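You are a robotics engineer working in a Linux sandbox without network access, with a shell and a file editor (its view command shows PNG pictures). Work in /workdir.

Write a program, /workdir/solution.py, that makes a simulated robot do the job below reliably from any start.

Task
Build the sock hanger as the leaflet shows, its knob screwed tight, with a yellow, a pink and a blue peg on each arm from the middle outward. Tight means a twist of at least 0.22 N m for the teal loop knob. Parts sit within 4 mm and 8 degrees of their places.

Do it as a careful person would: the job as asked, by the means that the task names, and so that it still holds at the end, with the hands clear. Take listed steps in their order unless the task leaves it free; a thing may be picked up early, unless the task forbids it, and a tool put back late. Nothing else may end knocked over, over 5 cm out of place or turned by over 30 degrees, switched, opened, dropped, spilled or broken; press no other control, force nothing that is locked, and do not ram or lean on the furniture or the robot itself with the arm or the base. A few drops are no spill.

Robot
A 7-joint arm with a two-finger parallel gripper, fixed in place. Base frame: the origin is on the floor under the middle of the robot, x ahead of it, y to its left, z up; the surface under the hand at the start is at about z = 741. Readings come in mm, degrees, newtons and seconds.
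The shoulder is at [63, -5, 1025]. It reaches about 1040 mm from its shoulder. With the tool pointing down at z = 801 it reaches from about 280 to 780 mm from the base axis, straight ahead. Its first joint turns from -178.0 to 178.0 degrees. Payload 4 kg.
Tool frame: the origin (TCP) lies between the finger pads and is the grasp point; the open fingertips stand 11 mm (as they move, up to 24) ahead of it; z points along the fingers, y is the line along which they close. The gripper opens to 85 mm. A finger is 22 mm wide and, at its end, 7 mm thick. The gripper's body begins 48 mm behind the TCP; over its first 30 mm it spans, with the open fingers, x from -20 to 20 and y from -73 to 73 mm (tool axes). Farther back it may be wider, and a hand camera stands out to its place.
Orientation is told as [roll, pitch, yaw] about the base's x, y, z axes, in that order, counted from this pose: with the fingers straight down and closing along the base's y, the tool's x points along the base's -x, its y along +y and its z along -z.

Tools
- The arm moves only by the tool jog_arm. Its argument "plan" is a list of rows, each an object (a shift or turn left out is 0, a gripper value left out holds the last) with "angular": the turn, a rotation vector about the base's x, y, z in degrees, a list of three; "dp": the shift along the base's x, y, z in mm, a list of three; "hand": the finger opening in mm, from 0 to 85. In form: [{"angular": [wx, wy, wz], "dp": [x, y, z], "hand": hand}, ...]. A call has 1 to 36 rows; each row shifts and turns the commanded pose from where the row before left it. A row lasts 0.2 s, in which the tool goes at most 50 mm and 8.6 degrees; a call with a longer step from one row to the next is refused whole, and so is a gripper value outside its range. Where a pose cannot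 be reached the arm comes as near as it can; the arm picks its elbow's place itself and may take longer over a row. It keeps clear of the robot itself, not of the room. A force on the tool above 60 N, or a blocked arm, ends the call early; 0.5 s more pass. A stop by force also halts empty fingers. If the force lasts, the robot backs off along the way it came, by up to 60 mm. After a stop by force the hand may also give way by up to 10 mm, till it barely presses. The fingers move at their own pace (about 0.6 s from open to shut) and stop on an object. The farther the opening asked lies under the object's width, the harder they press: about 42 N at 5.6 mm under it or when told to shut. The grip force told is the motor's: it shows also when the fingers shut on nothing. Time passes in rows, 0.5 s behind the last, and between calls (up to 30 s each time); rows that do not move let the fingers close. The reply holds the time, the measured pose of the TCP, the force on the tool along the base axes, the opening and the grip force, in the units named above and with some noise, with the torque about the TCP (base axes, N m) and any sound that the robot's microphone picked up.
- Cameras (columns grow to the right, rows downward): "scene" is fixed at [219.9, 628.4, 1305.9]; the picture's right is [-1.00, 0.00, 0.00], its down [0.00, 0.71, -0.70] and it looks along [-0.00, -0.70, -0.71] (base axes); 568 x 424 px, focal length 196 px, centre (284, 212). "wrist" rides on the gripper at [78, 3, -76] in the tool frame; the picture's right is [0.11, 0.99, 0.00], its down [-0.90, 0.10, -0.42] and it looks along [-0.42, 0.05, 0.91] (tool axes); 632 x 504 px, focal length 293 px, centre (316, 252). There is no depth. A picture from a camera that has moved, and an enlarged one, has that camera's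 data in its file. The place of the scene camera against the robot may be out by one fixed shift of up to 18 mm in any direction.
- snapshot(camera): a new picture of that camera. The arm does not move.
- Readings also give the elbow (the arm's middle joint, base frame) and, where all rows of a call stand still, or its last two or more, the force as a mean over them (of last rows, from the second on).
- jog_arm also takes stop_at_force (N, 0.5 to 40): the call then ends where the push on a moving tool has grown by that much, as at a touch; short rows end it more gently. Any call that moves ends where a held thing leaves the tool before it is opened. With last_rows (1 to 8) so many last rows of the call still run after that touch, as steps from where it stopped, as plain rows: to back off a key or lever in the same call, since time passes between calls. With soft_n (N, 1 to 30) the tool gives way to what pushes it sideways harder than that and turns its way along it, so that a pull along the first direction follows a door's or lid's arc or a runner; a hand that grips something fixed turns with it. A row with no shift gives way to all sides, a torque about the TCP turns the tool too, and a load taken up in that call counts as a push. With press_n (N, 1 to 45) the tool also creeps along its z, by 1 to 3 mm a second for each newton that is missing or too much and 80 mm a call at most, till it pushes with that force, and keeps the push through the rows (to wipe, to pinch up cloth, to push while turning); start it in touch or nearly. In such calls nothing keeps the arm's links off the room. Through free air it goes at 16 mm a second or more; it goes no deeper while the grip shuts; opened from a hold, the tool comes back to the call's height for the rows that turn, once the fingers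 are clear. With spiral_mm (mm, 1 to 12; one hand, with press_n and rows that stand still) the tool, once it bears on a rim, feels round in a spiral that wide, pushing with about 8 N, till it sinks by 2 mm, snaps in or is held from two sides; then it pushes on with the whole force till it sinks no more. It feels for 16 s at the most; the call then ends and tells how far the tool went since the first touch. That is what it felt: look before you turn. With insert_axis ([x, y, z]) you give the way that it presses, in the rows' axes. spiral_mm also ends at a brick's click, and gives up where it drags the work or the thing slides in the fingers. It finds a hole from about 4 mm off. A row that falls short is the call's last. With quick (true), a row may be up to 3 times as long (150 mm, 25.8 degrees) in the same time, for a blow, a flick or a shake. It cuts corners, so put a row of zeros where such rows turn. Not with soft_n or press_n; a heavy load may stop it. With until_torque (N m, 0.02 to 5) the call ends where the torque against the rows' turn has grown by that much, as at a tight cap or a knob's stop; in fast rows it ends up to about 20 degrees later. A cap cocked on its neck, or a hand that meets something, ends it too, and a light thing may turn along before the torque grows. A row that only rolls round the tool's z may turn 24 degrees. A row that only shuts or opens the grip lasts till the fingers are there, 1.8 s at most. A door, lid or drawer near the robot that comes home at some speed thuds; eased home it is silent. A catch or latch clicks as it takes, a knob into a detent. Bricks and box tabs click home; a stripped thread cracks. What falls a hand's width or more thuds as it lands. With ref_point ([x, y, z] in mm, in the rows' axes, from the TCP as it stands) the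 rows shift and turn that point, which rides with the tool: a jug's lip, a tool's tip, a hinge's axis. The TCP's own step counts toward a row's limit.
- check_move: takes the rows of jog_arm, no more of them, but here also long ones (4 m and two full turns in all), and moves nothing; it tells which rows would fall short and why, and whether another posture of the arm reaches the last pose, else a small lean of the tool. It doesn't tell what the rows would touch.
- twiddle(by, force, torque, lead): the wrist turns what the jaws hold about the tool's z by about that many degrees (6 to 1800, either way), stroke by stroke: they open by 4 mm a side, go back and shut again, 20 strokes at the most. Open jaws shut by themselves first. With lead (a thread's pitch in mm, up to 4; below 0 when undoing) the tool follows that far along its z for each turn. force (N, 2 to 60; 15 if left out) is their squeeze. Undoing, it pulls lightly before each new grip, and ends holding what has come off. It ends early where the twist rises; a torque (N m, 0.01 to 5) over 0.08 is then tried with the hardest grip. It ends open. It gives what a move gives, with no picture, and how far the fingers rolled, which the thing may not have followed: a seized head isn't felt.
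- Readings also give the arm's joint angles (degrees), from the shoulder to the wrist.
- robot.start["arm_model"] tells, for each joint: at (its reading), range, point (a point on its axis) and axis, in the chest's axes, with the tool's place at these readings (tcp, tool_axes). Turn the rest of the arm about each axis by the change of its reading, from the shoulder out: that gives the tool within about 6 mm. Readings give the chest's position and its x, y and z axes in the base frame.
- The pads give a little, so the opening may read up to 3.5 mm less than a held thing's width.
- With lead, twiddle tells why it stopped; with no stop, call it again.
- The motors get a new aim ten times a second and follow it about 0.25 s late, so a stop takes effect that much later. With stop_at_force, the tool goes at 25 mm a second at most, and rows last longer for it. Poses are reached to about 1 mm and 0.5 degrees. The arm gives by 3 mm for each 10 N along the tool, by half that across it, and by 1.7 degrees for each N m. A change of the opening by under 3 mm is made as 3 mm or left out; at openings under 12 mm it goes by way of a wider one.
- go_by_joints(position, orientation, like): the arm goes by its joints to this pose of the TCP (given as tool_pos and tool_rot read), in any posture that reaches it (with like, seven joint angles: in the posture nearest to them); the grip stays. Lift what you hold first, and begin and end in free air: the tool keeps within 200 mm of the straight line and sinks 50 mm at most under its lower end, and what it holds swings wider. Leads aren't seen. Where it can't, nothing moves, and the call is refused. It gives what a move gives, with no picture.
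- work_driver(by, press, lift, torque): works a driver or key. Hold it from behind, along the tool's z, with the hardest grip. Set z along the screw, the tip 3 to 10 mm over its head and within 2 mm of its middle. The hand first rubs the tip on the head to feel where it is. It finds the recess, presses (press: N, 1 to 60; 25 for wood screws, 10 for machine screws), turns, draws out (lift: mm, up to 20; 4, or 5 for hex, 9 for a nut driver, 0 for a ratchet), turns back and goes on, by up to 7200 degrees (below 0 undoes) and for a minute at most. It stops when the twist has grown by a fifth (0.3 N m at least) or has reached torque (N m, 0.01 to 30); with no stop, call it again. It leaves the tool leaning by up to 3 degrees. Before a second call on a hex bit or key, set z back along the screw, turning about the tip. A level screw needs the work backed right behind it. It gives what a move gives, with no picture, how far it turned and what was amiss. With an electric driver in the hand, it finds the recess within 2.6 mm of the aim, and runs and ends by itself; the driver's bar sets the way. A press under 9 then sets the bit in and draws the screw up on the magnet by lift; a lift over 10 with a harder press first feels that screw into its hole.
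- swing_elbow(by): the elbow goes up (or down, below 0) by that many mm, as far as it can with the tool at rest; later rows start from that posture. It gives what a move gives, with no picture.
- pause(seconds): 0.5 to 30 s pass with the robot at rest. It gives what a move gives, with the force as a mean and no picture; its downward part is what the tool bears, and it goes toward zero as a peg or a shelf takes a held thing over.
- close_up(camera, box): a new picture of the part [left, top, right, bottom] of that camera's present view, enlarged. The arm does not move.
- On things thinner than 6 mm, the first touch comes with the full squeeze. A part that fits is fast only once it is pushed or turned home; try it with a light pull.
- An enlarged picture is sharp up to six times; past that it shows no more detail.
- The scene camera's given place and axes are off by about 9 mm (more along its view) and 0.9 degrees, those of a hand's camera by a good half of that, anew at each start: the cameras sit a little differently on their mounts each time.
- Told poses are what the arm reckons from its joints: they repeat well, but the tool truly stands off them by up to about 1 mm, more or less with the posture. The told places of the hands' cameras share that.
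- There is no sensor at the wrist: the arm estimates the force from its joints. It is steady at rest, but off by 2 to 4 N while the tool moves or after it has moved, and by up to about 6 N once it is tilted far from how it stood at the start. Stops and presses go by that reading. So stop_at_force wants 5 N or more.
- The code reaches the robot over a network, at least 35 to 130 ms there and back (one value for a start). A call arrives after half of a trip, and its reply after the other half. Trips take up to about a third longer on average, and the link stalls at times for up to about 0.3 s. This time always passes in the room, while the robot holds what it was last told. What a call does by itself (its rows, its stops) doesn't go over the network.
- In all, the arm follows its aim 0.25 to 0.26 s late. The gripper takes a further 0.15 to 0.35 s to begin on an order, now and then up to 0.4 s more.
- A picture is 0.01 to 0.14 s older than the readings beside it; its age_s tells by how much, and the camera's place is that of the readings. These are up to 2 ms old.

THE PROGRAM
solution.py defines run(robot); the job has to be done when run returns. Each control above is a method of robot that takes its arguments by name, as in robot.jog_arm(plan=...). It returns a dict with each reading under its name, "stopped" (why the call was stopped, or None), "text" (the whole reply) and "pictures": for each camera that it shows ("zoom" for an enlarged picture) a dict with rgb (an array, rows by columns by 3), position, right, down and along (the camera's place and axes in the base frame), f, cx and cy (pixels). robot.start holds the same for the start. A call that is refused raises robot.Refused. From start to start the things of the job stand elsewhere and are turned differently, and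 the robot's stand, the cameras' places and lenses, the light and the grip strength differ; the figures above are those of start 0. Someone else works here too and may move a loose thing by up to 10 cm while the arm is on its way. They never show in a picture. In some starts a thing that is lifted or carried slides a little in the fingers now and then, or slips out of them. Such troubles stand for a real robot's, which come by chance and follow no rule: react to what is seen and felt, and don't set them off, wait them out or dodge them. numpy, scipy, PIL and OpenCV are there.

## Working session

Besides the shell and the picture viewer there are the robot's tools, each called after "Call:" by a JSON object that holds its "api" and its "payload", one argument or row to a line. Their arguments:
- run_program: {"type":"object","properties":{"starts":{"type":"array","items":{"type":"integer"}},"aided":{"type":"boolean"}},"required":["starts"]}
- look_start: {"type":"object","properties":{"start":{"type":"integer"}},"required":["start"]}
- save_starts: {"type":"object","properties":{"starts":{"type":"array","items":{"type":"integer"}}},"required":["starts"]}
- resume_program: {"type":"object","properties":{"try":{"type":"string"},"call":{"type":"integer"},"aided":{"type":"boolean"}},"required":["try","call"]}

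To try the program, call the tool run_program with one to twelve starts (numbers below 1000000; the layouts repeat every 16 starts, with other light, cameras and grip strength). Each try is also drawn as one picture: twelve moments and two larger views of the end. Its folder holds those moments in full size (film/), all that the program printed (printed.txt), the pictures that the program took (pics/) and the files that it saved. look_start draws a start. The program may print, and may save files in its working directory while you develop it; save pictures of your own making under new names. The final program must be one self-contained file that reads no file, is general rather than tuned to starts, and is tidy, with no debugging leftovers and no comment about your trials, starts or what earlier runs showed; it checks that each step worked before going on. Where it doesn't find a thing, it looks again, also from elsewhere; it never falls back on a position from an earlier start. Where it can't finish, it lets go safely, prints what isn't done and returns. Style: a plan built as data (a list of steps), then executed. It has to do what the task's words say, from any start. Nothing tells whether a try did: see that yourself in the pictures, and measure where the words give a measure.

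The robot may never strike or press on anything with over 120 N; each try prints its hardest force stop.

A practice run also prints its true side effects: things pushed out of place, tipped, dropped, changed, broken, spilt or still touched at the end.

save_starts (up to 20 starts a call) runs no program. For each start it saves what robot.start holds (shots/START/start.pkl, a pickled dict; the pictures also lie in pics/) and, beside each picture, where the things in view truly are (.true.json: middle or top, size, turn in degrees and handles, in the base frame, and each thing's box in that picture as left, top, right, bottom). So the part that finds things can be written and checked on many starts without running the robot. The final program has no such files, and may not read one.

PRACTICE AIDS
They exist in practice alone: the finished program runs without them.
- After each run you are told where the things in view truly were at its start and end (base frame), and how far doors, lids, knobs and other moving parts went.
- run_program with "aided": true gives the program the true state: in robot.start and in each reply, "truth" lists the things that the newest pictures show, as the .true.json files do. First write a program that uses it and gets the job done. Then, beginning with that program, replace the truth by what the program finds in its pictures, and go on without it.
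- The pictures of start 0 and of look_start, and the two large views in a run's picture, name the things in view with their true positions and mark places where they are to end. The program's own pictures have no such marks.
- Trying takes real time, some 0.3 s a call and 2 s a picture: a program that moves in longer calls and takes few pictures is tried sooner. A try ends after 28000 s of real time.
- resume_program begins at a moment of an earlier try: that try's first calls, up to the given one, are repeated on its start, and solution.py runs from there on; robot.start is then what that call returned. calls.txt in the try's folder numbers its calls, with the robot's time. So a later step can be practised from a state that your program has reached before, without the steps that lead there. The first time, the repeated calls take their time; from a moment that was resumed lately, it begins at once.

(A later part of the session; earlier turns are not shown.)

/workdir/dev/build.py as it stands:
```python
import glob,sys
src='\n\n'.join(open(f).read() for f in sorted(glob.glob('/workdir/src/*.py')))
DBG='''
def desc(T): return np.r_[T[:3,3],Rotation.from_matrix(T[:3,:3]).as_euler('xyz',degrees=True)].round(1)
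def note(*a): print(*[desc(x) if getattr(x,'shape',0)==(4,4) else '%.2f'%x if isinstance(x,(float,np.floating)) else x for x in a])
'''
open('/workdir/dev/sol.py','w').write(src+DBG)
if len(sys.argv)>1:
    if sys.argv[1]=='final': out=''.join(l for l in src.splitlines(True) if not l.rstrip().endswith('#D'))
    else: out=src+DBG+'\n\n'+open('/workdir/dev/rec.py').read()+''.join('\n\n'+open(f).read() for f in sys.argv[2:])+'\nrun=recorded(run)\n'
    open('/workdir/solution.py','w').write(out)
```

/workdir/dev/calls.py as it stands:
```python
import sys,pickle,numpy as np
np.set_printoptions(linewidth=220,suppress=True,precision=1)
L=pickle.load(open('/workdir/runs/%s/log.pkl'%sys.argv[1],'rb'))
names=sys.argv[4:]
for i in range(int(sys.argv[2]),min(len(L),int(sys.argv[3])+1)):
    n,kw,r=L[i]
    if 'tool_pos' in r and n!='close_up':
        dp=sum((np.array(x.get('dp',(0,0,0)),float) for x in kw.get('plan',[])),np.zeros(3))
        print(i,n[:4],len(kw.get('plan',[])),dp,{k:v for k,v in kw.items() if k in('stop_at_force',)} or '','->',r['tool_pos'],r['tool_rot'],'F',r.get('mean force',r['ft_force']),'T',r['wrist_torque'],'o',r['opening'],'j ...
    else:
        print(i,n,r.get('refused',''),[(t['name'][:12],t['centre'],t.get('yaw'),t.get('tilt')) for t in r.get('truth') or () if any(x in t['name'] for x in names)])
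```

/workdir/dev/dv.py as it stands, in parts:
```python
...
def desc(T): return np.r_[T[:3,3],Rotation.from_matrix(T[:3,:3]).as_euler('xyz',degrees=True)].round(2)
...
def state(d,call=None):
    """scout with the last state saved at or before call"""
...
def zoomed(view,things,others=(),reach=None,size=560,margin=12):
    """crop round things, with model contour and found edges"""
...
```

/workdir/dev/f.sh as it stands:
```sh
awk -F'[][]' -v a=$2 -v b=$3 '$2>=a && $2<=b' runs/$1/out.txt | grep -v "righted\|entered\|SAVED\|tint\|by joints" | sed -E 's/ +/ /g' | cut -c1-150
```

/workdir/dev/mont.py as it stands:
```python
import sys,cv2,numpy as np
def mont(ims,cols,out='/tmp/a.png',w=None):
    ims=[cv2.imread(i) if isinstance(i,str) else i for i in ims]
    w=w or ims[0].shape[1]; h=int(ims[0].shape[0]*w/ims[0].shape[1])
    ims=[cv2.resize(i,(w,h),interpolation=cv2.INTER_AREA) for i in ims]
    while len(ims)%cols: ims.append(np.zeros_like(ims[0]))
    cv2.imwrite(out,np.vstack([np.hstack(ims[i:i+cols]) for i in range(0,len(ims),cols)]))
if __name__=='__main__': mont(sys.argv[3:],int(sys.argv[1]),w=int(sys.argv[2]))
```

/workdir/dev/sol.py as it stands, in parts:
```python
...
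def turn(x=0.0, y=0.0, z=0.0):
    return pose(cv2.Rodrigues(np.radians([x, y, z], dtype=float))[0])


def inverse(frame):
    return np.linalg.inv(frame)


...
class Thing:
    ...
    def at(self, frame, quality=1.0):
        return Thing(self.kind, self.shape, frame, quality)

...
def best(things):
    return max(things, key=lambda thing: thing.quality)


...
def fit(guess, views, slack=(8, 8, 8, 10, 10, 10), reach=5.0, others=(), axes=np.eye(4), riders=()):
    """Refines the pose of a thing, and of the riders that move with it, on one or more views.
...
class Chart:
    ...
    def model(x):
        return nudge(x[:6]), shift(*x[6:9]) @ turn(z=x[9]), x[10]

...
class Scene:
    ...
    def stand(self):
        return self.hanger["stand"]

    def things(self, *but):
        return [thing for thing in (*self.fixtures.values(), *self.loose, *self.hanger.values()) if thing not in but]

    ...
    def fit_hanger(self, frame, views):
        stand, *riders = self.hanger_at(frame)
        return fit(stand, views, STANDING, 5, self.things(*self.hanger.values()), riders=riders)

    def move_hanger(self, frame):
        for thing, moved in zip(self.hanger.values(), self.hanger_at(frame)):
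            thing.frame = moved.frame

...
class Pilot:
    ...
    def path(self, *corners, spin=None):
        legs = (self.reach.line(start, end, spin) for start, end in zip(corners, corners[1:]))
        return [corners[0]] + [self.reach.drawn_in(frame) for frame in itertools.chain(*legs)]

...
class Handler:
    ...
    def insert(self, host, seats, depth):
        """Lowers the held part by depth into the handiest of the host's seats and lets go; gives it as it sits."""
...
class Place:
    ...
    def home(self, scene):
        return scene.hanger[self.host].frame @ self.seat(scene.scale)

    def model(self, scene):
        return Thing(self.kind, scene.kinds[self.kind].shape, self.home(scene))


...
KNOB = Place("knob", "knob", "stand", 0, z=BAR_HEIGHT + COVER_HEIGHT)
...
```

```bash
cd /workdir && sh dev/f.sh 033_start119 240 385 | cut -c1-200; cat dev/dv.py
```

```text
[245] wring 7 -0.02 -0.06 32.50 24.70
[256] wring 7 -0.01 0.21 32.50 24.30
[265] wring 6 -0.03 0.39 31.90 24.90
[276] wring 7 -0.09 0.31 31.90 25.00
[277] twists [0.19 0.08 0.24 0.35 0.48] 25.00
[281] hanger [ 0. 0.1 -0. 0. -0. -3.1] 0.81
[288] hanger [ 0.2 -0.3 -0. 0. 0. -0.1] 0.87
[289] seen [ 1. 0. 0.6 -0. -0. 2.3] 0.76
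[294] wring 0 -0.04 -0.16 23.20 24.80
[296] wring 0 -0.06 -0.35 23.20 25.10
[298] wring 0 0.06 -0.13 22.90 25.20
[300] wring 0 -0.03 -0.17 22.90 24.50
[302] wring 0 -0.24 -0.25 22.90 24.70
[304] wring 0 -0.01 -0.23 22.90 25.20
[305] twists by loop [-0.1 -0.41 -0.1 0.07 -0.24 -0.16] 25.20
[308] hanger [ 0.1 0.1 -0. 0. 0. 0.7] 0.82
[315] Trying again to screw the knob tight, as the knob does not get tight.
[317] hanger [ 0.2 0.6 -0. 0. 0. 0. ] 0.83
[328] hanger [ 0.3 -0.6 -0. 0. 0. -0. ] 0.85
[330] seen [-0.4 -0.6 1.4 -0. 0. 5.6] 0.86
[338] wring 1 -0.01 0.52 31.90 24.40
[349] wring 7 -0.04 0.14 32.50 24.30
[350] twists [0.64 0.23] 24.30
[354] hanger [ 0.2 -0.6 -0. 0. -0. -0.2] 0.83
[361] hanger [ 0.9 -0.2 -0. 0. -0. 0. ] 0.80
[362] seen [-0.7 -0.1 0.3 -0. 0. 3. ] 0.94
[368] wring 1 0.04 0.46 5.90 23.50
[371] wring 1 0.05 0.53 6.80 23.80
[372] twists by loop [0.41 0.62] 23.80
[375] hanger [ 0.5 0. -0. 0. 0. -0. ] 0.81
[379] sighting arm 1 [-0.2 0.5 -0.4 -0.1 -0.1 -1.2] 1.00
[379] sighting arm 2 [-0.2 -0.3 0.3 -1.6 0.1 0.1] 0.99
[379] sighting arm 3 [ 0.1 -0.2 -0.5 -0.1 -0.1 0. ] 0.93
[379] sighting arm 4 [-0.3 0.3 -0.6 1.7 0.1 1.8] 0.99
[379] sighting cover [ 0.5 -0.1 1. -1.2 0.4 44.7] 0.75
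[379] sighting knob [ -0.2 0.4 0.5 0.3 0.4 -175.8] 0.94
[379] take yellow peg [ 437.4 -143.5 806. 0.1 -0. 97.4] grip [ 0. 0. 26.5 -180. 0. -90. ] 11.49 0.00 10
[383] seen [ 0. 0.2 -0. 0. 0. 0.1] 1.00
import sys,pickle,glob,json,os
sys.path.insert(0,'/workdir/dev')
os.system('python3 /workdir/dev/build.py')
import sol
from sol import *
from mont import mont
np.set_printoptions(linewidth=200,suppress=True,precision=2)
def draw(view,things,others=(),col=(0,0,255)):
    im=np.clip(view.rgb[:,:,::-1],0,255).astype(np.uint8).copy()
    for t in things:
        eye=carry(inverse(t.frame),view.eye); per=view.focus/np.linalg.norm(eye-t.shape.middle)
        p,a,o=contour(t.shape,eye,max(.5,5/per)); P=carry(t.frame,p); k=view.shows(P,others)
        for u,kk in zip(view.project(P),k):
            if abs(u).max()<3000: cv2.circle(im,(int(u[0]*16),int(u[1]*16)),14,col if kk else (255,128,0),-1,cv2.LINE_AA,4)
        u=view.project(t.middle)
        if abs(u).max()<3000: cv2.putText(im,'%.2f'%t.quality,(int(u[0]),int(u[1])),0,.5,(255,255,255),1)
    return im
def desc(T): return np.r_[T[:3,3],Rotation.from_matrix(T[:3,:3]).as_euler('xyz',degrees=True)].round(2)
def toolof(r): return pose(Rotation.from_euler('xyz',r['tool_rot'],degrees=True).as_matrix()@np.diag([-1.,1,-1]),r['tool_pos'])
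from scipy.spatial import cKDTree
def fit_dims(names,cases,rounds=4,reach=1.0,verbose=True):
    """cases: (make(), frame, views)"""
    x0=np.array([getattr(sol,n) for n in names],float); x=x0.copy(); frames=[c[1] for c in cases]
    def setp(x):
        for n,v in zip(names,x): setattr(sol,n,float(v))
    for it in range(rounds):
        setp(x); H=np.eye(len(x))/4; g=(x-x0)/4; allr=[]
        for ci,(make,_,views) in enumerate(cases):
            t=fit(Thing('x',make(),frames[ci]),views,reach=1.5); frames[ci]=t.frame
            obs=[]
            for v in views:
                e=find_edges(t,v,reach if it<rounds-1 else reach/2); C=carry(inverse(v.frame)@t.frame,e.points); C=C-e.planes*(C*e.planes).sum(1)[:,None]; k=e.weights>.5; obs.append(C[k]/C[k,2:])
            def res(shape,m):
                out=[]
                for k,(v,o) in enumerate(zip(views,obs)):
                    F=shift(*(m[3+3*k:6+3*k] if k else (0,0,0)))@t.frame@nudge(m); M=inverse(v.frame)@F
                    p,a,_=contour(shape,inverse(M)[:3,3],.25); C=carry(M,p); A=a@M[:3,:3].T
                    j=cKDTree(C[:,:2]/C[:,2:]).query(o[:,:2])[1]; out.append(((o*C[j,2:]-C[j])*A[j]).sum(1))
                return np.concatenate(out)
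            n=3+3*len(views); sh=make(); r=res(sh,np.zeros(n)); allr.append(r)
            Jp=np.array([(res(sh,.02*np.eye(n)[i])-r)/.02 for i in range(n)]).T; Jx=[]
            for i in range(len(x)):
                setp(x+.02*np.eye(len(x))[i]); Jx.append((res(make(),np.zeros(n))-r)/.02)
            setp(x); Jx=np.array(Jx).T
            tol=[.5,.3,.15,.1,.1,.1,.1][it]
            w=(1/(1+(r/tol)**2)**2/.2**2)*(abs(Jx).max(1)<3)*(abs(Jp).max(1)<4)
            Hp=Jp.T@(Jp*w[:,None])+np.diag(np.r_[np.full(6,.01),np.full(n-6,1/.09)]); B=Jx.T@(Jp*w[:,None])
            H+=Jx.T@(Jx*w[:,None])-B@np.linalg.solve(Hp,B.T); g+=Jx.T@(r*w)-B@np.linalg.solve(Hp,Jp.T@(r*w))
        x=x-np.linalg.solve(H,g)
    setp(x); sd=np.sqrt(np.diag(np.linalg.inv(H)))
    print(', '.join('%s=%.2f(%.2f)'%a for a in zip(names,x,sd)),'| med',np.median(abs(np.concatenate(allr))).round(3))
    return [fit(Thing('x',c[0](),f),c[2],reach=1) for c,f in zip(cases,frames)]
class Log:
    def __init__(s,d):
        if isinstance(d,int): d=glob.glob('/workdir/runs/%03d_*'%d)[0]
        s.d=d; s.L=pickle.load(open(d+'/log.pkl','rb')); s.files={}
        fs=sorted(glob.glob(d+'/pics/*.png'),key=lambda f:int(os.path.basename(f).split('_')[0]))
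        fs=[f for f in fs if not os.path.basename(f).startswith('000_')]
        s.pics=[i for i,(n,kw,r) in enumerate(s.L) if i and r['pictures']]
        s.files=dict(zip(s.pics,fs[-len(s.pics):] if len(fs)-len(s.pics) in (1,2) else fs))
    def pic(s,i):
        p=dict(list(s.L[i][2]['pictures'].values())[0]); p['rgb']=cv2.imread(s.files[i])[:,:,::-1].copy(); return p
    def reading(s,i):
        while 'tool_pos' not in s.L[i][2]: i-=1
        return s.L[i][2]
    def view(s,i,fix=np.eye(4),bal=(1,1,1)):
        v=View(s.pic(i),fix,bal); r=s.reading(i); v.tool=toolof(r); v.blockers=[Thing('fingers',finger_shape(round(r['opening'])),v.tool)]; return v
def surveys():
    cal=pickle.load(open('/workdir/dev/cal.pkl','rb'))
    for d,(fix,hub,scale) in cal.items():
        L=Log(d); vs=[L.view(i,fix) for i in L.pics[7:13]]
        w=colours_at(carry(hub,scale*np.vstack([circle(35,1.5),circle(35,-146),circle(55,-146)])),vs+[L.view(i,fix) for i in L.pics[1:4]],[Thing('s',stand_shape(scale),hub)]); L.nw=(w.max(1)<248).sum(); w=np.median(w[w.max(1)<248],0); bal=w.mean()/w
        L.V=[L.view(i,fix,bal) for i in L.pics[:15]]; L.hub=hub; L.scale=scale; L.table=hub[2,3]-HUB_HEIGHT*scale; L.T=L.L[0][2]['truth']; L.n=int(d.split('start')[1]); L.white=w
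        yield L
class End(BaseException): pass
class Replay:
    class Refused(Exception): pass
    def __init__(s,d,stop=None): s.log=Log(d); s.i=0; s.start=s.log.L[0][2]; s.stop=stop or len(s.log.L)-1
    def __getattr__(s,name):
        def call(**kw):
            s.i+=1
            if s.i>s.stop or s.log.L[s.i][0]!=name: raise End(s.i)
            r=dict(s.log.L[s.i][2])
            if 'refused' in r: raise s.Refused(r['refused'])
            if r['pictures']: r['pictures']={list(r['pictures'])[0]:s.log.pic(s.i)}
            return r
        return call
def hsv(c): return cv2.cvtColor(np.float32(c).reshape(1,-1,3),cv2.COLOR_RGB2HSV)[0]*[1,100,1]
def state(d,call=None):
    """scout with the last state saved at or before call"""
    d=d if '/' in d else '/workdir/runs/'+d
    ns=sorted(int(os.path.basename(f)[5:-4]) for f in glob.glob(d+'/state[0-9]*.pkl')); n=max(k for k in ns if call is None or k<=call)
    R=Replay(d); R.i=0
    while R.log.L[R.i+1][0]!='snapshot': R.i+=1
    arm=Arm(R); sc=Scene(); L=R.log; arm.reading=L.reading(call or n)
    arm.fix,arm.balance,s,sc.table,(fx,lo,bu),held=pickle.load(open(d+'/state%d.pkl'%n,'rb')); sc.scale=s; sc.kinds=kinds_of(s)
    def mk(k,f): return Thing(k,stand_shape(s) if k=='stand' else foot_shape(s) if k=='foot' else post_shape(s) if k=='post' else leaflet_shape() if k=='leaflet' else sc.kinds[k].shape,f)
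    sc.fixtures={n:mk(k,f) for n,k,f in fx}; sc.loose=[mk(k,f) for n,k,f in lo]; sc.hanger={n:mk(k,f) for n,k,f in bu}; arm.held=held and mk(*held)
    sc.fixtures['post']=mk('post',sc.fixtures['tray'].frame)
    for k,t in (pickle.load(open(d+'/tints.pkl','rb')) if os.path.exists(d+'/tints.pkl') else {}).items(): sc.kinds[k].shape.tint=t
    S=Scout(Pilot(arm,sc)); S.L=L; S.v=lambda i:L.view(i,arm.fix,arm.balance); return S
def zoomed(view,things,others=(),reach=None,size=560,margin=12):
    """crop round things, with model contour and found edges"""
    p=view.project(np.vstack([t.points for t in things])); p=np.clip(p,0,view.size); a=p.min(0)-margin; n=(np.ptp(p,axis=0)+2*margin).max(); k=size/n
    im=cv2.warpAffine(np.clip(view.rgb[:,:,::-1],0,255).astype(np.uint8),np.float32([[k,0,-a[0]*k],[0,k,-a[1]*k]]),(size,size),flags=cv2.INTER_CUBIC)
    for t in things:
        e=find_edges(t,view,reach or 1,[o for o in (*others,*things) if o is not t]); P=carry(t.frame,e.points); m=e.misses(inverse(view.frame)@t.frame)
        Q=P-(e.planes@view.frame[:3,:3].T)*m[:,None]
        for u,q,w in zip((view.project(P)-a)*k,(view.project(Q)-a)*k,e.weights):
            cv2.circle(im,(int(u[0]*16),int(u[1]*16)),18,(0,0,255),-1,cv2.LINE_AA,4)
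            if reach and w>.3: cv2.circle(im,(int(q[0]*16),int(q[1]*16)),18,(0,255,0) if w>.8 else (255,0,0),-1,cv2.LINE_AA,4)
    cv2.putText(im,' '.join('%.2f'%t.quality for t in things[:4]),(5,20),0,.6,(0,255,255),2)
    return im
```

```bash
cd /workdir && python3 dev/calls.py 033_start114 384 399 | cut -c1-200; ls runs/033_start114; cat runs/033_start114/printed.txt | tail -5; for r in 033_start109 033_start110 032_start101 030_start76; do echo $r; grep -n "wring\|twists" runs/$r/out.txt | tail -8; done
```

```text
384 jog_ 4 [  0.2   0.1 -18.5]  -> [592.4, 278.5, 997.9] [-0.1, 0.3, 149.4] F [1.89, -0.58, 1.16] T [0.22, 0.38, -0.14] o 51.2 j [ 41  45  34  53 -23  88 -45]  
385 close_up  []
386 jog_ 3 [ -0.7   0.4 -22.7]  -> [591.8, 279.1, 975.4] [0.2, -0.2, 148.6] F [1.78, -0.34, 0.14] T [0.19, 0.25, 0.0] o 51.2 j [ 42  46  35  55 -25  85 -45]  
387 jog_ 5 [ -0.1  -0.2 -14.2] {'stop_at_force': 7.0} -> [592.0, 279.1, 961.3] [-0.2, 0.0, 148.6] F [1.2, -0.35, 1.22] T [0.1, 0.15, -0.01] o 51.2 j [ 42  46  35  58 -25  82 -44]  
388 jog_ 5 [ -0.3  -0.2 -14.1] {'stop_at_force': 7.0} -> [591.4, 278.7, 947.2] [-0.2, 0.0, 149.1] F [1.73, -0.42, 1.07] T [0.03, 0.26, 0.07] o 51.2 j [ 43  46  35  60 -25  80 -44]  
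389 jog_ 3 [ 0.3  0.2 -4. ] {'stop_at_force': 7.0} -> [592.0, 278.6, 942.9] [0.2, -0.2, 148.6] F [1.53, -1.42, 0.66] T [0.25, 0.21, -0.09] o 51.2 j [ 43  47  35  59 -25  80 -44]  
390 jog_ 3 [0. 0. 0.]  -> [592.2, 279.1, 943.2] [0.2, 0.1, 148.6] F [1.5, -0.91, 0.86] T [0.04, 0.03, -0.06] o 31.7 j [ 43  47  35  60 -25  80 -44]  
391 jog_ 8 [ 0.  0. 15.]  -> [592.1, 278.7, 958.0] [0.4, -0.1, 148.6] F [1.64, -0.61, -13.21] T [0.04, -0.02, -0.06] o 31.7 j [ 42  46  35  58 -24  83 -45]  
392 jog_ 9 [0.5 0.2 0.2]  -> [592.9, 278.4, 958.2] [0.4, 0.1, 100.6] F [1.7, -0.47, -13.61] T [0.13, -0.04, 0.05] o 31.7 j [ 46  49  45  58 -32  85 -88]  
393 jog_ 6 [  0.   0. -17.] {'stop_at_force': 7.0} -> [592.8, 278.5, 943.2] [0.3, 0.1, 100.7] F [1.46, -0.52, -12.44] T [-0.09, 0.17, 0.01] o 31.7 j [ 46  49  45  60 -32  83 -88]  
394 jog_ 3 [0. 0. 0.]  -> [592.8, 278.5, 940.9] [0.3, 0.1, 100.2] F [1.28, -0.42, -0.67] T [-0.07, 0.09, 0.08] o 42.4 j [ 46  49  45  60 -32  83 -88]  
395 jog_ 6 [ 0.3  0.1 55. ]  -> [593.3, 278.6, 995.9] [0.3, 0.1, 100.2] F [1.83, -0.82, 0.53] T [0.21, 0.26, -0.04] o 42.4 j [ 45  47  45  52 -31  91 -91]  
396 jog_ 4 [ 0.  -0.  22.9]  -> [593.2, 278.5, 1019.3] [0.3, 0.1, 100.2] F [1.53, -0.85, 0.59] T [0.19, 0.13, -0.03] o 42.4 j [ 44  47  45  48 -31  94 -92]  
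397 jog_ 3 [0. 0. 0.]  -> [593.2, 278.5, 1019.3] [0.3, 0.1, 100.2] F [1.69, -1.17, -0.14] T [0.2, 0.14, -0.04] o 85.1 j [ 44  47  45  48 -31  94 -92]  
398 close_up  []
399 jog_ 3 [0. 0. 0.]  -> [593.2, 278.5, 1019.3] [0.3, 0.1, 100.2] F [1.71, -1.15, -0.16] T [0.21, 0.17, -0.04] o 31.7 j [ 44  47  45  48 -31  94 -92]  
calls.txt
film
film.png
log.pkl
out.txt
pics
printed.txt
solution.py
state102.pkl
state129.pkl
state158.pkl
state184.pkl
state212.pkl
state242.pkl
state273.pkl
state398.pkl
state428.pkl
state45.pkl
state469.pkl
state499.pkl
state541.pkl
state572.pkl
state605.pkl
state640.pkl
state671.pkl
state703.pkl
state736.pkl
state74.pkl
state771.pkl
tints.pkl
033_start109
124:[279]   wring 7 -0.11 -0.06 31.70 26.10
125:[290]   wring 7 -0.08 0.39 31.40 25.90
126:[294]   wring 1 -0.09 0.38 31.70 26.20
127:[295] twists [0.15 0.53 0.44] 26.20
131:[314]   wring 2 -0.17 0.25 5.90 24.00
132:[316]   wring 0 -0.35 0.21 5.90 24.70
133:[317] twists by loop [0.6  0.45] 24.70
033_start110
124:[267]   wring 4 0.09 0.50 31.40 24.20
125:[275]   wring 5 0.05 0.48 31.10 23.90
126:[276] twists [0.39 0.51] 23.90
131:[304]   wring 7 0.08 0.23 5.50 22.20
132:[307]   wring 1 -0.05 0.59 5.50 22.00
133:[309]   wring 0 0.20 0.68 5.50 22.80
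134:[310] twists by loop [0.28 0.39 0.54] 22.80
032_start101
127:[277]   wring 7 -0.15 0.25 31.90 29.00
128:[286]   wring 6 -0.12 0.27 32.30 28.60
129:[291]   wring 2 -0.20 0.46 31.90 28.80
130:[292] twists [0.23 0.23 0.46 0.51] 28.80
134:[310]   wring 1 -0.27 0.22 5.50 27.00
135:[312]   wring 0 -0.04 0.39 5.50 27.20
136:[315]   wring 1 0.06 0.67 5.50 27.50
137:[316] twists by loop [0.26 0.33 0.66] 27.50
030_start76
135:[316]   wring 5 -0.18 0.21 31.60 24.30
136:[327]   wring 7 0.03 0.47 31.60 23.90
137:[328] twists [0.27 0.3  0.57] 23.90
141:[346]   wring 1 0.00 0.42 5.60 22.20
142:[356]   wring 7 0.06 0.25 5.60 21.90
143:[366]   wring 7 0.04 0.35 5.60 21.90
144:[369]   wring 1 0.05 0.45 6.40 22.60
145:[370] twists by loop [0.36 0.21 0.3  0.45] 22.60
```

```bash
cd /workdir && cat src/15_kinds.py src/65_planner.py
```

```text
# ---------------------------------------------------------------- the kit

PEGS = ("yellow peg", "pink peg", "blue peg")
BOTH_WAYS = (0, -12, 12, -24, 24, -35, 35, -45, 45)
FEW_WAYS = (0, -24, 24, -45, 45)
STEEP = (35, 45, 53)
ALL_ROUND = tuple(range(0, 360, 15))
CHANCY = 12.0


@dataclass(eq=False)
class Grip:
    """The tool's frame in a part's frame; a part that is met askew turns into a square grip as the fingers close."""
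    frame: np.ndarray
    width: float
    cost: float
    square: "Grip" = None

    @property
    def closed(self):
        return self.square or self


def grips(floor, width, tilts, cost=0.0):
    """Grips from above that close along the y of the frame floor, reach down to its origin and lean about that y."""
    found = []
    for tilt, flip in itertools.product(tilts, (0, 180)):
        corner = 11 * np.sin(np.radians(tilt))
        frame = floor @ shift(corner, 0, abs(corner)) @ turn(y=-tilt) @ turn(z=flip) @ DOWN @ shift(z=-fingertip(width))
        found.append(Grip(frame, width, cost + (tilt / 45) ** 2))
    return found


def askew(squares, pivot, breadth, skews, yielding=True):
    """The grips turned both ways about the z of the frame pivot, on a part whose faces at the pads are that broad."""
    return [Grip(pivot @ turn(z=way) @ inverse(pivot) @ grip.frame,
                 grip.width * np.cos(np.radians(skew)) + breadth * np.sin(np.radians(skew)),
                 grip.cost + skew / 10 + CHANCY * (skew > 25), grip if yielding else None)
            for grip in squares for skew in skews for way in (-skew, skew)]


def end_on(grip):
    """Whether, with the tool at this frame of a peg, the camera looks along the shank."""
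    return angle(carry(grip, ROUGH_CAMERA), UP) < 25


@dataclass
class Lie:
    """How a part is turned as it is let go and once it has settled; an arm may bridge the tray's walls."""
    released: np.ndarray
    settled: np.ndarray
    cost: float = 0.0
    bridging: bool = False


@dataclass
class Kind:
    """A sort of thing.

    Each rest is a way it may be found lying, with the height of its middle over the table;
    twins are poses that look much the same, and spins the turns about its z that change nothing.
    Grips are firm enough for mounting it, holds only for laying it down anew in one of its lies.
    Pushes are ways for the shut fingers to bear on its top, and rolls ways for it to turn between them.
    """
    shape: Shape
    rests: list = field(default_factory=list)
    yaw_step: int = 180
    twins: list = field(default_factory=list)
    spins: tuple = (0,)
    grips: list = field(default_factory=list)
    holds: list = field(default_factory=list)
    lies: list = field(default_factory=list)
    pushes: list = field(default_factory=list)
    rolls: tuple = (turn(),)


def pushes_on(height):
    return [push for spin in (0, 90) for push in grips(turn(z=spin) @ shift(z=height), 0, BOTH_WAYS)]


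def stand_kind(scale):
    firm = [grip for spin in (45, 135)
            for grip in grips(turn(z=spin) @ shift(z=-16), 2 * scale * HUB_RADIUS, (0, -12, 12))]
    return Kind(stand_shape(scale), grips=firm)


def arm_kind(scale):
    width, height = scale * BAR_WIDTH, scale * BAR_HEIGHT
    firm, holds = grips(shift(14, 0, 1.5), width, (0, -12, 12, -24, 24)), []
    faces = [(shift(z=-3), width, 0)] + [(shift(z=height / 2) @ turn(x=side) @ shift(z=-6), height, 1)
                                         for side in (-90, 90)]
    undersides = [(shift(z=height - spare) @ turn(x=180), width, cost) for spare, cost in ((1.5, 0), (4.5, 2))]
    for floor, across, cost in faces:
        for x in (32, 45, 60, 80, 105) if across == width else (32, 45, 60):
            firm += grips(shift(x) @ floor, across, BOTH_WAYS, cost + x / 60)
    edges = [(floor @ shift(z=9), across, 2) for floor, across, _ in faces[1:]]
    for x, (floor, across, cost) in itertools.product((35, 65, 105), faces + undersides + edges):
        squares = grips(shift(x) @ floor, across, (0, -20, 20, -40, 40), cost + x / 60)
        cants = (10, 16, 21) if across == width else (15, 25, 35) if cost > 1 else (45, 55)
        spine = shift(z=height / 2) @ turn(y=90)
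        holds += squares + askew(squares, spine, width + height - across, cants, across < width)
    for grip in firm:
        camera_faces_away_from_hub = grip.frame[0, 0] > 0
        grip.cost += 3 * camera_faces_away_from_hub
    from_below = [shift(z=z) @ turn(x=180) for z in (-3, -10)]
    from_aside = [shift(z=z) @ turn(x=side) @ shift(z=-9) for z in (-10, -17) for side in (-90, 90)]
    for floor in from_below + from_aside:
        holds += grips(floor @ turn(z=90), scale * TENON_LENGTH, (*BOTH_WAYS, -53, 53), 1)
    for floor in from_below:
        holds += grips(floor, scale * TENON_WIDTH, (*BOTH_WAYS, -53, 53), 3)
    slope = turn(y=np.degrees(np.arctan(TENON_DEPTH / BAR_END)))
    lies = ([Lie(turn(x=roll), turn(), abs(roll) / 15, True) for roll in (0, -25, 25, -40, 40, -55, 55)]
            + [Lie(lie, lie, cost)
               for lie, cost in ((slope, 0.5), (turn(x=-90), 5), (turn(x=90), 5), (turn(x=180), 12))])
    bar, slots = (shift(scale * x, 0, height / 2) for x in (BAR_MIDDLE, SLOT_FIRST + SLOT_PITCH))
    twins = [bar @ turn(*axis) @ inverse(bar) for axis in 180 * np.eye(3)]
    twins += [slots @ turn(z=180) @ inverse(slots), shift(scale * SLOT_PITCH), shift(-scale * SLOT_PITCH)]
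    rests = [(turn(), 30), (turn(y=12), 10), (turn(x=90), 18), (turn(x=-90), 18), (turn(x=180), 22)]
    rolls = tuple(bar @ turn(x=roll) @ inverse(bar) for roll in range(-24, 25, 8))
    return Kind(arm_shape(scale), rests, 5, twins, (0,), firm, holds, lies, pushes_on(height), rolls)


def cover_kind(scale):
    firm = [grip for spin in ALL_ROUND for z, cost in ((-2, 0), (1.5, 1.5))
            for grip in grips(turn(z=spin) @ shift(z=z), 2 * scale * COVER_RADIUS, (0, 12, 24, 30, 40, *STEEP), cost)]
    return Kind(cover_shape(scale), [(turn(), 21), (turn(), 8)], 180, [], ALL_ROUND, firm, [], [Lie(turn(), turn())])


def knob_kind(scale):
    width, length = 2 * scale * KNOB_RADIUS, scale * (LOOP_HEIGHT + LOOP_RADIUS + LOOP_WIRE)
    lying, firm, holds = turn(y=90), [], []
    for spin in ALL_ROUND:
        firm += grips(turn(z=spin) @ shift(z=4), width, (0, 12, 24))
        for z, cost in ((2, 0), (6, 0.5)):
            firm += grips(turn(z=spin) @ shift(-5, 0, z), width, STEEP, cost)
        holds += grips(turn(z=spin) @ shift(-5, 0, 10), width, (*STEEP, 62), 2)
        for past, z, cost in ((10, 10, 0), (4, 10, 1.5), (4, 16, 2)):
            holds += grips(turn(z=spin) @ shift(past, 0, z) @ inverse(lying), width, BOTH_WAYS, cost)
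        floor = turn(z=spin) @ shift(10, 0, 10) @ inverse(lying)
        holds += askew(grips(floor, width, FEW_WAYS, CHANCY), floor, scale * KNOB_HEIGHT + 12, (20,))
        for past, aside in ((9, 0), (4, 0), (4, -6), (4, 6)):
            ends = turn(z=spin) @ shift(past, aside, length / 2) @ inverse(lying) @ turn(z=90)
            holds += grips(ends, length, (0,), 2 + abs(aside) / 6)
    rests = [(turn(), 28)] + [(lying @ turn(z=spin), 22) for spin in (0, 60, 120)]
    twins = [turn(z=spin) for spin in (36, 72, 108, 144)]
    lies = [Lie(turn(), turn()), Lie(lying, lying, 2)]
    rolls = tuple(turn(z=spin) for spin in range(0, 180, 15))
    return Kind(knob_shape(scale), rests, 15, twins, ALL_ROUND, firm, holds, lies, rolls=rolls)


def peg_kind(scale, colour):
    thickness, width, length = scale * HEAD_THICKNESS, scale * HEAD_WIDTH, scale * (HEAD_HEIGHT + SHANK_LENGTH)
    lying = turn(y=90)
    firm = grips(turn(z=90) @ shift(z=2.5), thickness, BOTH_WAYS) + grips(shift(z=2.5), width, BOTH_WAYS, 1)
    for spin in (0, 180):
        firm += grips(turn(z=spin + 90) @ shift(-8, 0, 0), thickness, STEEP, 2)
        firm += grips(turn(z=spin) @ shift(-12, 0, -7.5), width, (35, 45), 2)
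        for side, across, down in ((0, width, 4), (90, thickness, 6)):
            floor = turn(z=spin + side) @ shift(down, 0, HEAD_HEIGHT / 2) @ inverse(lying)
            firm += grips(floor, across, (*BOTH_WAYS, -53, 53), 4)
    for grip in firm:
        grip.cost += end_on(grip.frame) * (7 if grip.width == width else 1.5)
    holds = grips(shift(z=-scale * WAIST_DEPTH - 6) @ turn(y=180), scale * JAW_WIDTH, (*BOTH_WAYS, -53, 53), 5)
    for floor in (turn(z=spin) @ shift(4) @ inverse(lying) for spin in (0, 180)):
        waist = shift(z=-scale * WAIST_DEPTH) @ floor
        ends = shift(z=scale * HEAD_HEIGHT - length / 2) @ floor @ turn(z=90)
        holds += grips(waist, scale * JAW_WIDTH, BOTH_WAYS, 5) + grips(ends, length, (*BOTH_WAYS, -6, 6), 6)
        holds += askew(grips(waist, scale * JAW_WIDTH, FEW_WAYS, 7), waist, 36, (15, 30, 45))
        holds += askew(grips(ends, length, FEW_WAYS, CHANCY), ends, 38, (12,))
    lies = [Lie(lie, lie, 3) for way in (-1, 1) for lie in (turn(y=90 * way), turn(x=82 * way))]
    return Kind(peg_shape(scale, colour), [(lying, 10), (turn(), 36), (turn(y=180), 36)], 10, [turn(z=90)], (0, 180),
                firm, holds, lies, pushes_on(scale * HEAD_HEIGHT))


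def kinds_of(scale):
    return {"tray": Kind(tray_shape(scale), [(turn(), MAT_HEIGHT)], 4), "rack": Kind(rack_shape(scale)),
            "stand": stand_kind(scale), "arm": arm_kind(scale), "cover": cover_kind(scale), "knob": knob_kind(scale),
            **{name: peg_kind(scale, name.split()[0]) for name in PEGS}}
# ---------------------------------------------------------------- choosing grips

BACK = 55.0


@dataclass(eq=False)
class Goal:
    """The frame in which a part is to be let go, and the one in which it will come to rest."""
    frame: np.ndarray
    settled: np.ndarray = None
    cost: float = 0.0


@dataclass(eq=False)
class Move:
    part: Thing
    grip: Grip
    goal: Goal = None
    cost: float = 0.0


class Planner:
    """Chooses grips that are in reach and clear of the surroundings at both ends of a move."""

    def __init__(self, reach, scene):
        self.reach, self.scene = reach, scene

    def lift_of(self, part):
        return self.scene.scale * SHANK_LENGTH + 8 if self.scene.hangs(part) else 44

    def free_way(self, tool, opening, *but):
        return (all(self.scene.clearance(hand_at(tool @ shift(z=-back), opening), *but) > 0.7 for back in (0, 25, BACK))
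                and self.scene.clearance(self.reach.forearm(tool)) > 5)

    def play(self, part, grip):
        """The widest gap beside each finger with which the hand gets to that grip, or 0."""
        scene, tool = self.scene, part.frame @ grip.frame
        lifts = [shift(z=share * self.lift_of(part)) for share in (0, 0.5, 1)]
        lifted = (part.at(lift @ part.frame) for lift in lifts[1:])
        if (any(scene.clearance(hand_at(lift @ tool, grip.width), part) < 0.7 for lift in lifts)
                or any(scene.clearance(thing, part, *scene.fixtures.values()) < -1.5 for thing in lifted)
                or part.clearance(hand_at(tool, grip.width + 14)) < 1):
            return 0
        return next((play for play in (10, 7, 5, 3.5, 2.5) if self.free_way(tool, grip.width + 3 * play, part)), 0)

    def drop(self, move):
        """How far over its goal the part must be let go for the fingers to stay clear."""
        def free(drop):
            return self.free_way(shift(z=drop) @ move.goal.frame @ grip.frame, grip.width + 12, move.part)

        grip = move.grip.closed
        return next(filter(free, (1, 2.5, 5, 8, 11))) if free(11) else np.inf

    def effort(self, tools):
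        """The strain on the arm at each of a stack of frames; infinite where the wrist would meet the table."""
        strain = np.maximum(self.reach.strain(tools), self.reach.strain(shift(z=60) @ tools))
        body = np.vstack([solid.points for solid in hand_shape(0).extras])
        lowest = tools[:, 2, 3] + (tools[:, 2, :3] @ body.T).min(1)
        return np.where((tools[:, 2, 2] < 0.1) & (lowest > self.scene.table), strain, np.inf)

    def takings(self, part, choices):
        """Costs and grips, of these choices, with which the hand reaches the part from above."""
        tools = part.frame @ np.array([grip.frame for grip in choices])
        return [(grip.cost + effort, grip) for grip, tool, effort in zip(choices, tools, self.effort(tools))
                if tool[2, 2] < -0.4 and effort < np.inf]

    def can_take(self, part):
        kind = self.scene.kinds[part.kind]
        return any(self.play(part, grip) for _, grip in self.takings(part, kind.grips + kind.holds))

    def puttings(self, part, grip, goals, cost=0.0):
        """Costs and moves that bring the part, so gripped, to goals within reach."""
        costs = cost + self.effort(np.reshape([goal.frame for goal in goals], (-1, 4, 4)) @ grip.closed.frame)
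        moves = (Move(part, grip, goal, goal.cost + cost) for goal, cost in zip(goals, costs) if cost < np.inf)
        return [(move.cost, move) for move in moves]

    def choose(self, parts, goals, holds=(), onward=lambda goal: 0):
        """The easiest move of one of the parts to one of the goals, counting what comes after it, or None."""
        @functools.cache
        def squeeze(part, grip):
            play = self.play(part, grip)
            return (10 - play) / 6 if play else np.inf

        options = [option for part in parts
                   for cost, grip in self.takings(part, [*self.scene.kinds[part.kind].grips, *holds])
                   for option in self.puttings(part, grip, goals, cost)]
        return cheapest(options, lambda move: squeeze(move.part, move.grip), lambda move: onward(move.goal),
                        lambda move: self.drop(move) / 10)

    def redirect(self, move, goals):
        """The move with the same grip to the easiest of the goals, or None."""
        return cheapest(self.puttings(move.part, move.grip, goals), lambda other: self.drop(other) / 10)

    def flat_spots(self):
        """Points on the tray's floor, and the handiest ones on the table between the fixtures."""
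        scene, spots = self.scene, []
        taken = np.vstack([carry(thing.frame, thing.shape.wire)[::3, :2] for thing in scene.things()])
        grid = np.array(list(itertools.product(*map(np.arange, taken.min(0), taken.max(0), (20, 20)))))
        room = np.minimum(cdist(grid, taken).min(1), 30 + scene.inland(grid))
        stretch = np.abs(np.linalg.norm(grid - self.reach.shoulder[:2], axis=1) - 550)
        for number in np.argsort(stretch / 4 - room):
            if room[number] > 55 and all(np.linalg.norm(grid[number] - spot[:2]) > 70 for spot in spots):
                spots.append(np.r_[grid[number], scene.table])
        bays = ((WALL_NEAR + WALL_FAR) / 2, (WALL_FAR + MAT_LENGTH / 2) / 2)
        return spots[:5] + list(carry(scene.fixtures["tray"].frame, [(x, y, 0) for x in bays for y in (-60, 0, 60)]))

    def resting_places(self, part):
        """Goals on the tray and on the table where the part has room to lie."""
        def laid(lie, bridging):
            shape = Shape("teal", part.shape.solids[:1]) if bridging else part.shape
            return shift(*-carry(lie, shape.middle)[:2], 0.5 - carry(lie, shape.points)[:, 2].min()) @ lie

        def fits(frame):
            return tray.clearance(part.at(frame)) > 0.3 and scene.clearance(part.at(shift(z=8) @ frame), part, tray) > 8

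        scene, kind, tray, goals = self.scene, self.scene.kinds[part.kind], self.scene.fixtures["tray"], []
        flats = [shift(*spot) @ turn(z=bearing(tray.frame[:3, 0]) + yaw)
                 for spot in self.flat_spots() for yaw in range(0, 360, 30)]
        bridges = [tray.frame @ shift(*scene.scale * np.array([(WALL_NEAR + WALL_FAR) / 2, y, WALL_HEIGHT]))
                   @ turn(z=way + skew) @ shift(-7)
                   for y in (-60, -20, 20, 60) for way in (0, 180) for skew in (0, -20, 20)]
        for lie in kind.lies:
            spin = min((turn(z=spin) for spin in kind.spins),
                       key=lambda spin: round(angle((lie.released @ spin)[2, :3], part.frame[2, :3]) / 9))
            released, settled = (laid(way @ spin, lie.bridging) for way in (lie.released, lie.settled))
            goals += [Goal(base @ released, base @ settled, lie.cost) for base in (bridges if lie.bridging else flats)
                      if fits(base @ released) and (not lie.bridging or fits(base @ settled))]
        return goals

    def stops(self, part):
        """All goals at which the part can be left: its resting places, and for a peg the rack's vacant hooks."""
        scene, rack = self.scene, self.scene.fixtures["rack"]
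        vacant = [hook for hook in scene.hooks(rack)
                  if part.kind in PEGS and scene.clearance(part.at(hook), part, rack) > 3]
        return self.resting_places(part) + [Goal(hook @ turn(z=spin), hook) for hook in vacant for spin in (0, 180)]

    def without(self, *parts):
        """A planner for the scene as it will be once these loose parts are gone."""
        scene = copy.copy(self.scene)
        scene.loose, scene.hanger = [part for part in scene.loose if part not in parts], dict(scene.hanger)
        return Planner(self.reach, scene)

    def stopover(self, part, goals, later=None):
        """The first move of the shortest chain that brings the part to one of the goals, or None.

        The moves after the first are made in the scene of the planner later.
        """
        @functools.cache
        def onward(stop, stops_left):
            if stops_left:
                better = [other for other in stops if other.cost < max(stop.cost, 4)]
                move = later.choose([part.at(stop.settled)], better, safe, lambda other: onward(other, stops_left - 1))
            else:
                move = later.choose([part.at(stop.settled)], goals)
            return np.inf if move is None else 0 if stops_left else move.cost / 2

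        later, stops, holds = (later or self).without(part), self.stops(part), self.scene.kinds[part.kind].holds
        safe = [hold for hold in holds if hold.cost < CHANCY]
        moves = (self.choose([part], stops, first, functools.partial(onward, stops_left=count))
                 for first, count in itertools.product((safe, holds), range(3)))
        return next(filter(None, moves), None)

    def carrying(self, handle, site):
        """The grip on that part of the hanger by which it can be carried to the site, or None."""
        def room(share):
            frame = shift(*share * (site - here)[:3, 3]) @ here @ turn(z=share * turn_between(here, site)[2])
            return min(other.clearance(thing) for thing in scene.hanger_at(frame) for other in others)

        scene, here = self.scene, self.scene.stand.frame
        others = scene.things(*scene.hanger.values(), *scene.on_foot())
        if min(map(room, np.linspace(0.2, 1, 5))) < min(8, room(0) - 0.5):
            return None
        options = [(cost + self.reach.strain(site @ inverse(here) @ handle.frame @ grip.frame), grip)
                   for cost, grip in self.takings(handle, scene.kinds[handle.kind].grips) if grip.frame[2, 2] < -0.9]
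        return cheapest(options, lambda grip: 0 if self.free_way(handle.frame @ grip.frame, 85, handle) else np.inf)

    def sidestep(self, handle, parts, goals):
        """A site near by for the hanger, with which one of the parts can be brought to its goal, or None."""
        scene, here = self.scene, self.scene.stand.frame
        offsets = [np.zeros(3), *circle(45, 0, 8), *circle(90, 0, 12)]
        for offset, yaw in itertools.product(offsets, (0, -20, 20, -40, 40)):
            site = shift(*offset) @ here @ turn(z=yaw)
            if scene.inland(site[:3, 3]) > 45 and self.carrying(handle, site):
                way, later = site @ inverse(here), self.without(*scene.on_foot())
                later.scene.hanger = dict(zip(scene.hanger, scene.hanger_at(site)))
                aims = [Goal(way @ goal.frame) for goal in goals]
                there = (part.at(way @ part.frame) if part in scene.on_foot() else part for part in parts)
                freed = filter(later.can_take, there)
                if any(later.choose([part], aims) or later.stopover(part, aims) for part in freed):
                    return site
        return None
```

```bash
cd /workdir && python3 dev/calls.py 033_start119 277 292 | cut -c1-160; cat > /tmp/t.py <<'EOF'
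import sys; sys.path.insert(0,'/workdir/dev')
from dv import *
S=state('033_start119',280); sc=S.scene
print(S.L.pics[-200:][:0], [i for i in S.L.pics if 276<i<292])
views=[S.v(283),S.v(285)]
seen=sc.fit_hanger(sc.stand.frame,views); sc.move_hanger(seen.frame); print(seen.quality)
knob=sc.hanger['knob']
res=[fit(knob.at(knob.frame @ turn(z=yaw)), views, (1, 1, 3, 1, 1, 15), 3, sc.things(knob)) for yaw in range(0,180,20)]
for r in res: print(desc(inverse(KNOB.home(sc))@r.frame), round(r.quality,2))
b=best(res)
k2=KNOB.model(sc)
res2=[fit(knob.at(k2.frame @ turn(z=yaw)), views, (1, 1, 3, 1, 1, 15), 3, sc.things(knob)) for yaw in range(0,180,20)]
print()
for r in res2: print(desc(inverse(KNOB.home(sc))@r.frame), round(r.quality,2))
b2=best(res2)
cv2.imwrite('/tmp/m.png',np.vstack([np.hstack([zoomed(v,[t],size=380) for v in views+[S.v(289)]]) for t in (b,b2)]))
EOF
python3 /tmp/t.py
```

```text
277 jog_ 3 [0. 0. 0.]  -> [438.4, 231.3, 946.8] [0.0, -0.1, -117.1] F [-1.85, 0.04, 0.15] T [-0.27, -0.21, -0.17] o 41.9 j [35 24  6 96 -3 61 34]  
278 jog_ 6 [ 0.   0.1 55. ]  -> [438.0, 231.3, 1001.9] [0.0, -0.1, -117.1] F [-0.34, -0.27, 1.97] T [-0.26, 0.04, -0.16] o 41.9 j [35 20  6 90 -2 70 34]  
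279 jog_ 4 [ 0.  -0.  14.1]  -> [437.8, 231.3, 1016.1] [0.0, -0.1, -117.1] F [-2.13, 0.91, 0.98] T [-0.3, -0.4, -0.19] o 41.9 j [35 20  6 88 -2 73 33]  
280 jog_ 3 [0. 0. 0.]  -> [437.8, 231.3, 1016.0] [0.0, -0.1, -117.1] F [-2.19, 0.73, 0.65] T [-0.31, -0.4, -0.19] o 85.2 j [35 20  6 88 -2 73 33]  
281 close_up  []
282 jog_ 8 [ -14.8 -120.8   86.1]  -> [423.5, 110.6, 1102.7] [-10.3, 22.7, -120.8] F [-1.87, 1.58, 0.05] T [-0.56, -0.21, -0.44] o 85.2 j [  8   6  12  96 -26  
283 close_up  []
284 jog_ 17 [-99.8 151.5   1.2]  -> [323.3, 262.4, 1103.4] [10.1, 23.1, -176.5] F [0.13, 0.44, 2.41] T [-0.11, 0.3, -0.07] o 85.2 j [ 41   6 -26  96  28  80 -72
285 close_up  []
286 jog_ 3 [0. 0. 0.]  -> [323.3, 262.4, 1103.5] [10.0, 23.1, -176.4] F [0.06, 0.49, 2.27] T [-0.1, 0.29, -0.07] o 24.8 j [ 41   6 -26  96  28  80 -72]  
287 jog_ 18 [115.3 -30.7 -82.8]  -> [437.9, 232.0, 1020.9] [0.2, -0.3, -94.4] F [-0.48, 0.16, 1.71] T [-0.22, -0.06, -0.04] o 24.8 j [ 11  23 -30  86  12  74  4
288 close_up  []
289 close_up  []
290 jog_ 3 [  0.8   0.7 -22.6]  -> [438.4, 232.2, 998.3] [-0.1, 0.2, -91.7] F [-0.33, 1.11, 2.66] T [-0.36, -0.1, -0.01] o 24.8 j [ 11  24 -30  89  12  70  46] 
291 jog_ 5 [  0.3   0.5 -14. ] {'stop_at_force': 7.0} -> [438.9, 233.3, 983.7] [-0.1, 0.3, -92.3] F [-1.31, 0.77, 2.82] T [-0.3, -0.06, 0.04] o 24.8 j [ 11  25 
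292 jog_ 5 [ -0.2  -0.6 -13.4] {'stop_at_force': 7.0} -> [439.4, 232.6, 970.0] [0.1, -0.4, -92.3] F [-1.04, 0.3, 1.65] T [-0.32, -0.16, 0.13] o 24.8 j [ 12  26 
[] [281, 283, 285, 288, 289]
0.68203235
[-1.05 -1.    4.22 -0.35 -0.6  64.5 ] 0.69
[-1.06 -1.08  4.45 -0.52 -0.5  74.94] 0.67
[-1.01 -0.95  4.09 -0.73 -0.31 96.44] 0.69
[ -1.07  -1.05   4.39  -0.69  -0.11 118.98] 0.68
[ -1.08  -1.06   4.38  -0.73   0.15 135.69] 0.68
[ -1.    -0.94   4.03  -0.68   0.49 155.29] 0.7
[  -1.03   -0.95    4.11   -0.44    0.69 -177.94] 0.67
[  -1.08   -1.09    4.5    -0.09    0.64 -160.68] 0.69
[  -1.04   -1.01    4.31    0.08    0.83 -137.5 ] 0.68

[-0.79  0.18  0.61 -0.11  0.07 -0.76] 1.0
[-0.7   0.18  0.66 -0.04  0.01 18.61] 1.0
[-0.69  0.19  0.69 -0.03  0.07 40.21] 0.98
[-0.69  0.18  0.7  -0.03  0.07 61.94] 1.0
[-0.7   0.19  0.67  0.02  0.07 84.95] 0.95
[ -0.76   0.17   0.62   0.1    0.09 100.1 ] 1.0
[ -0.72   0.17   0.54   0.06   0.03 119.95] 1.0
[ -0.7    0.18   0.55   0.07  -0.02 141.95] 1.0
[ -0.71   0.18   0.6    0.09   0.01 163.87] 0.98
```

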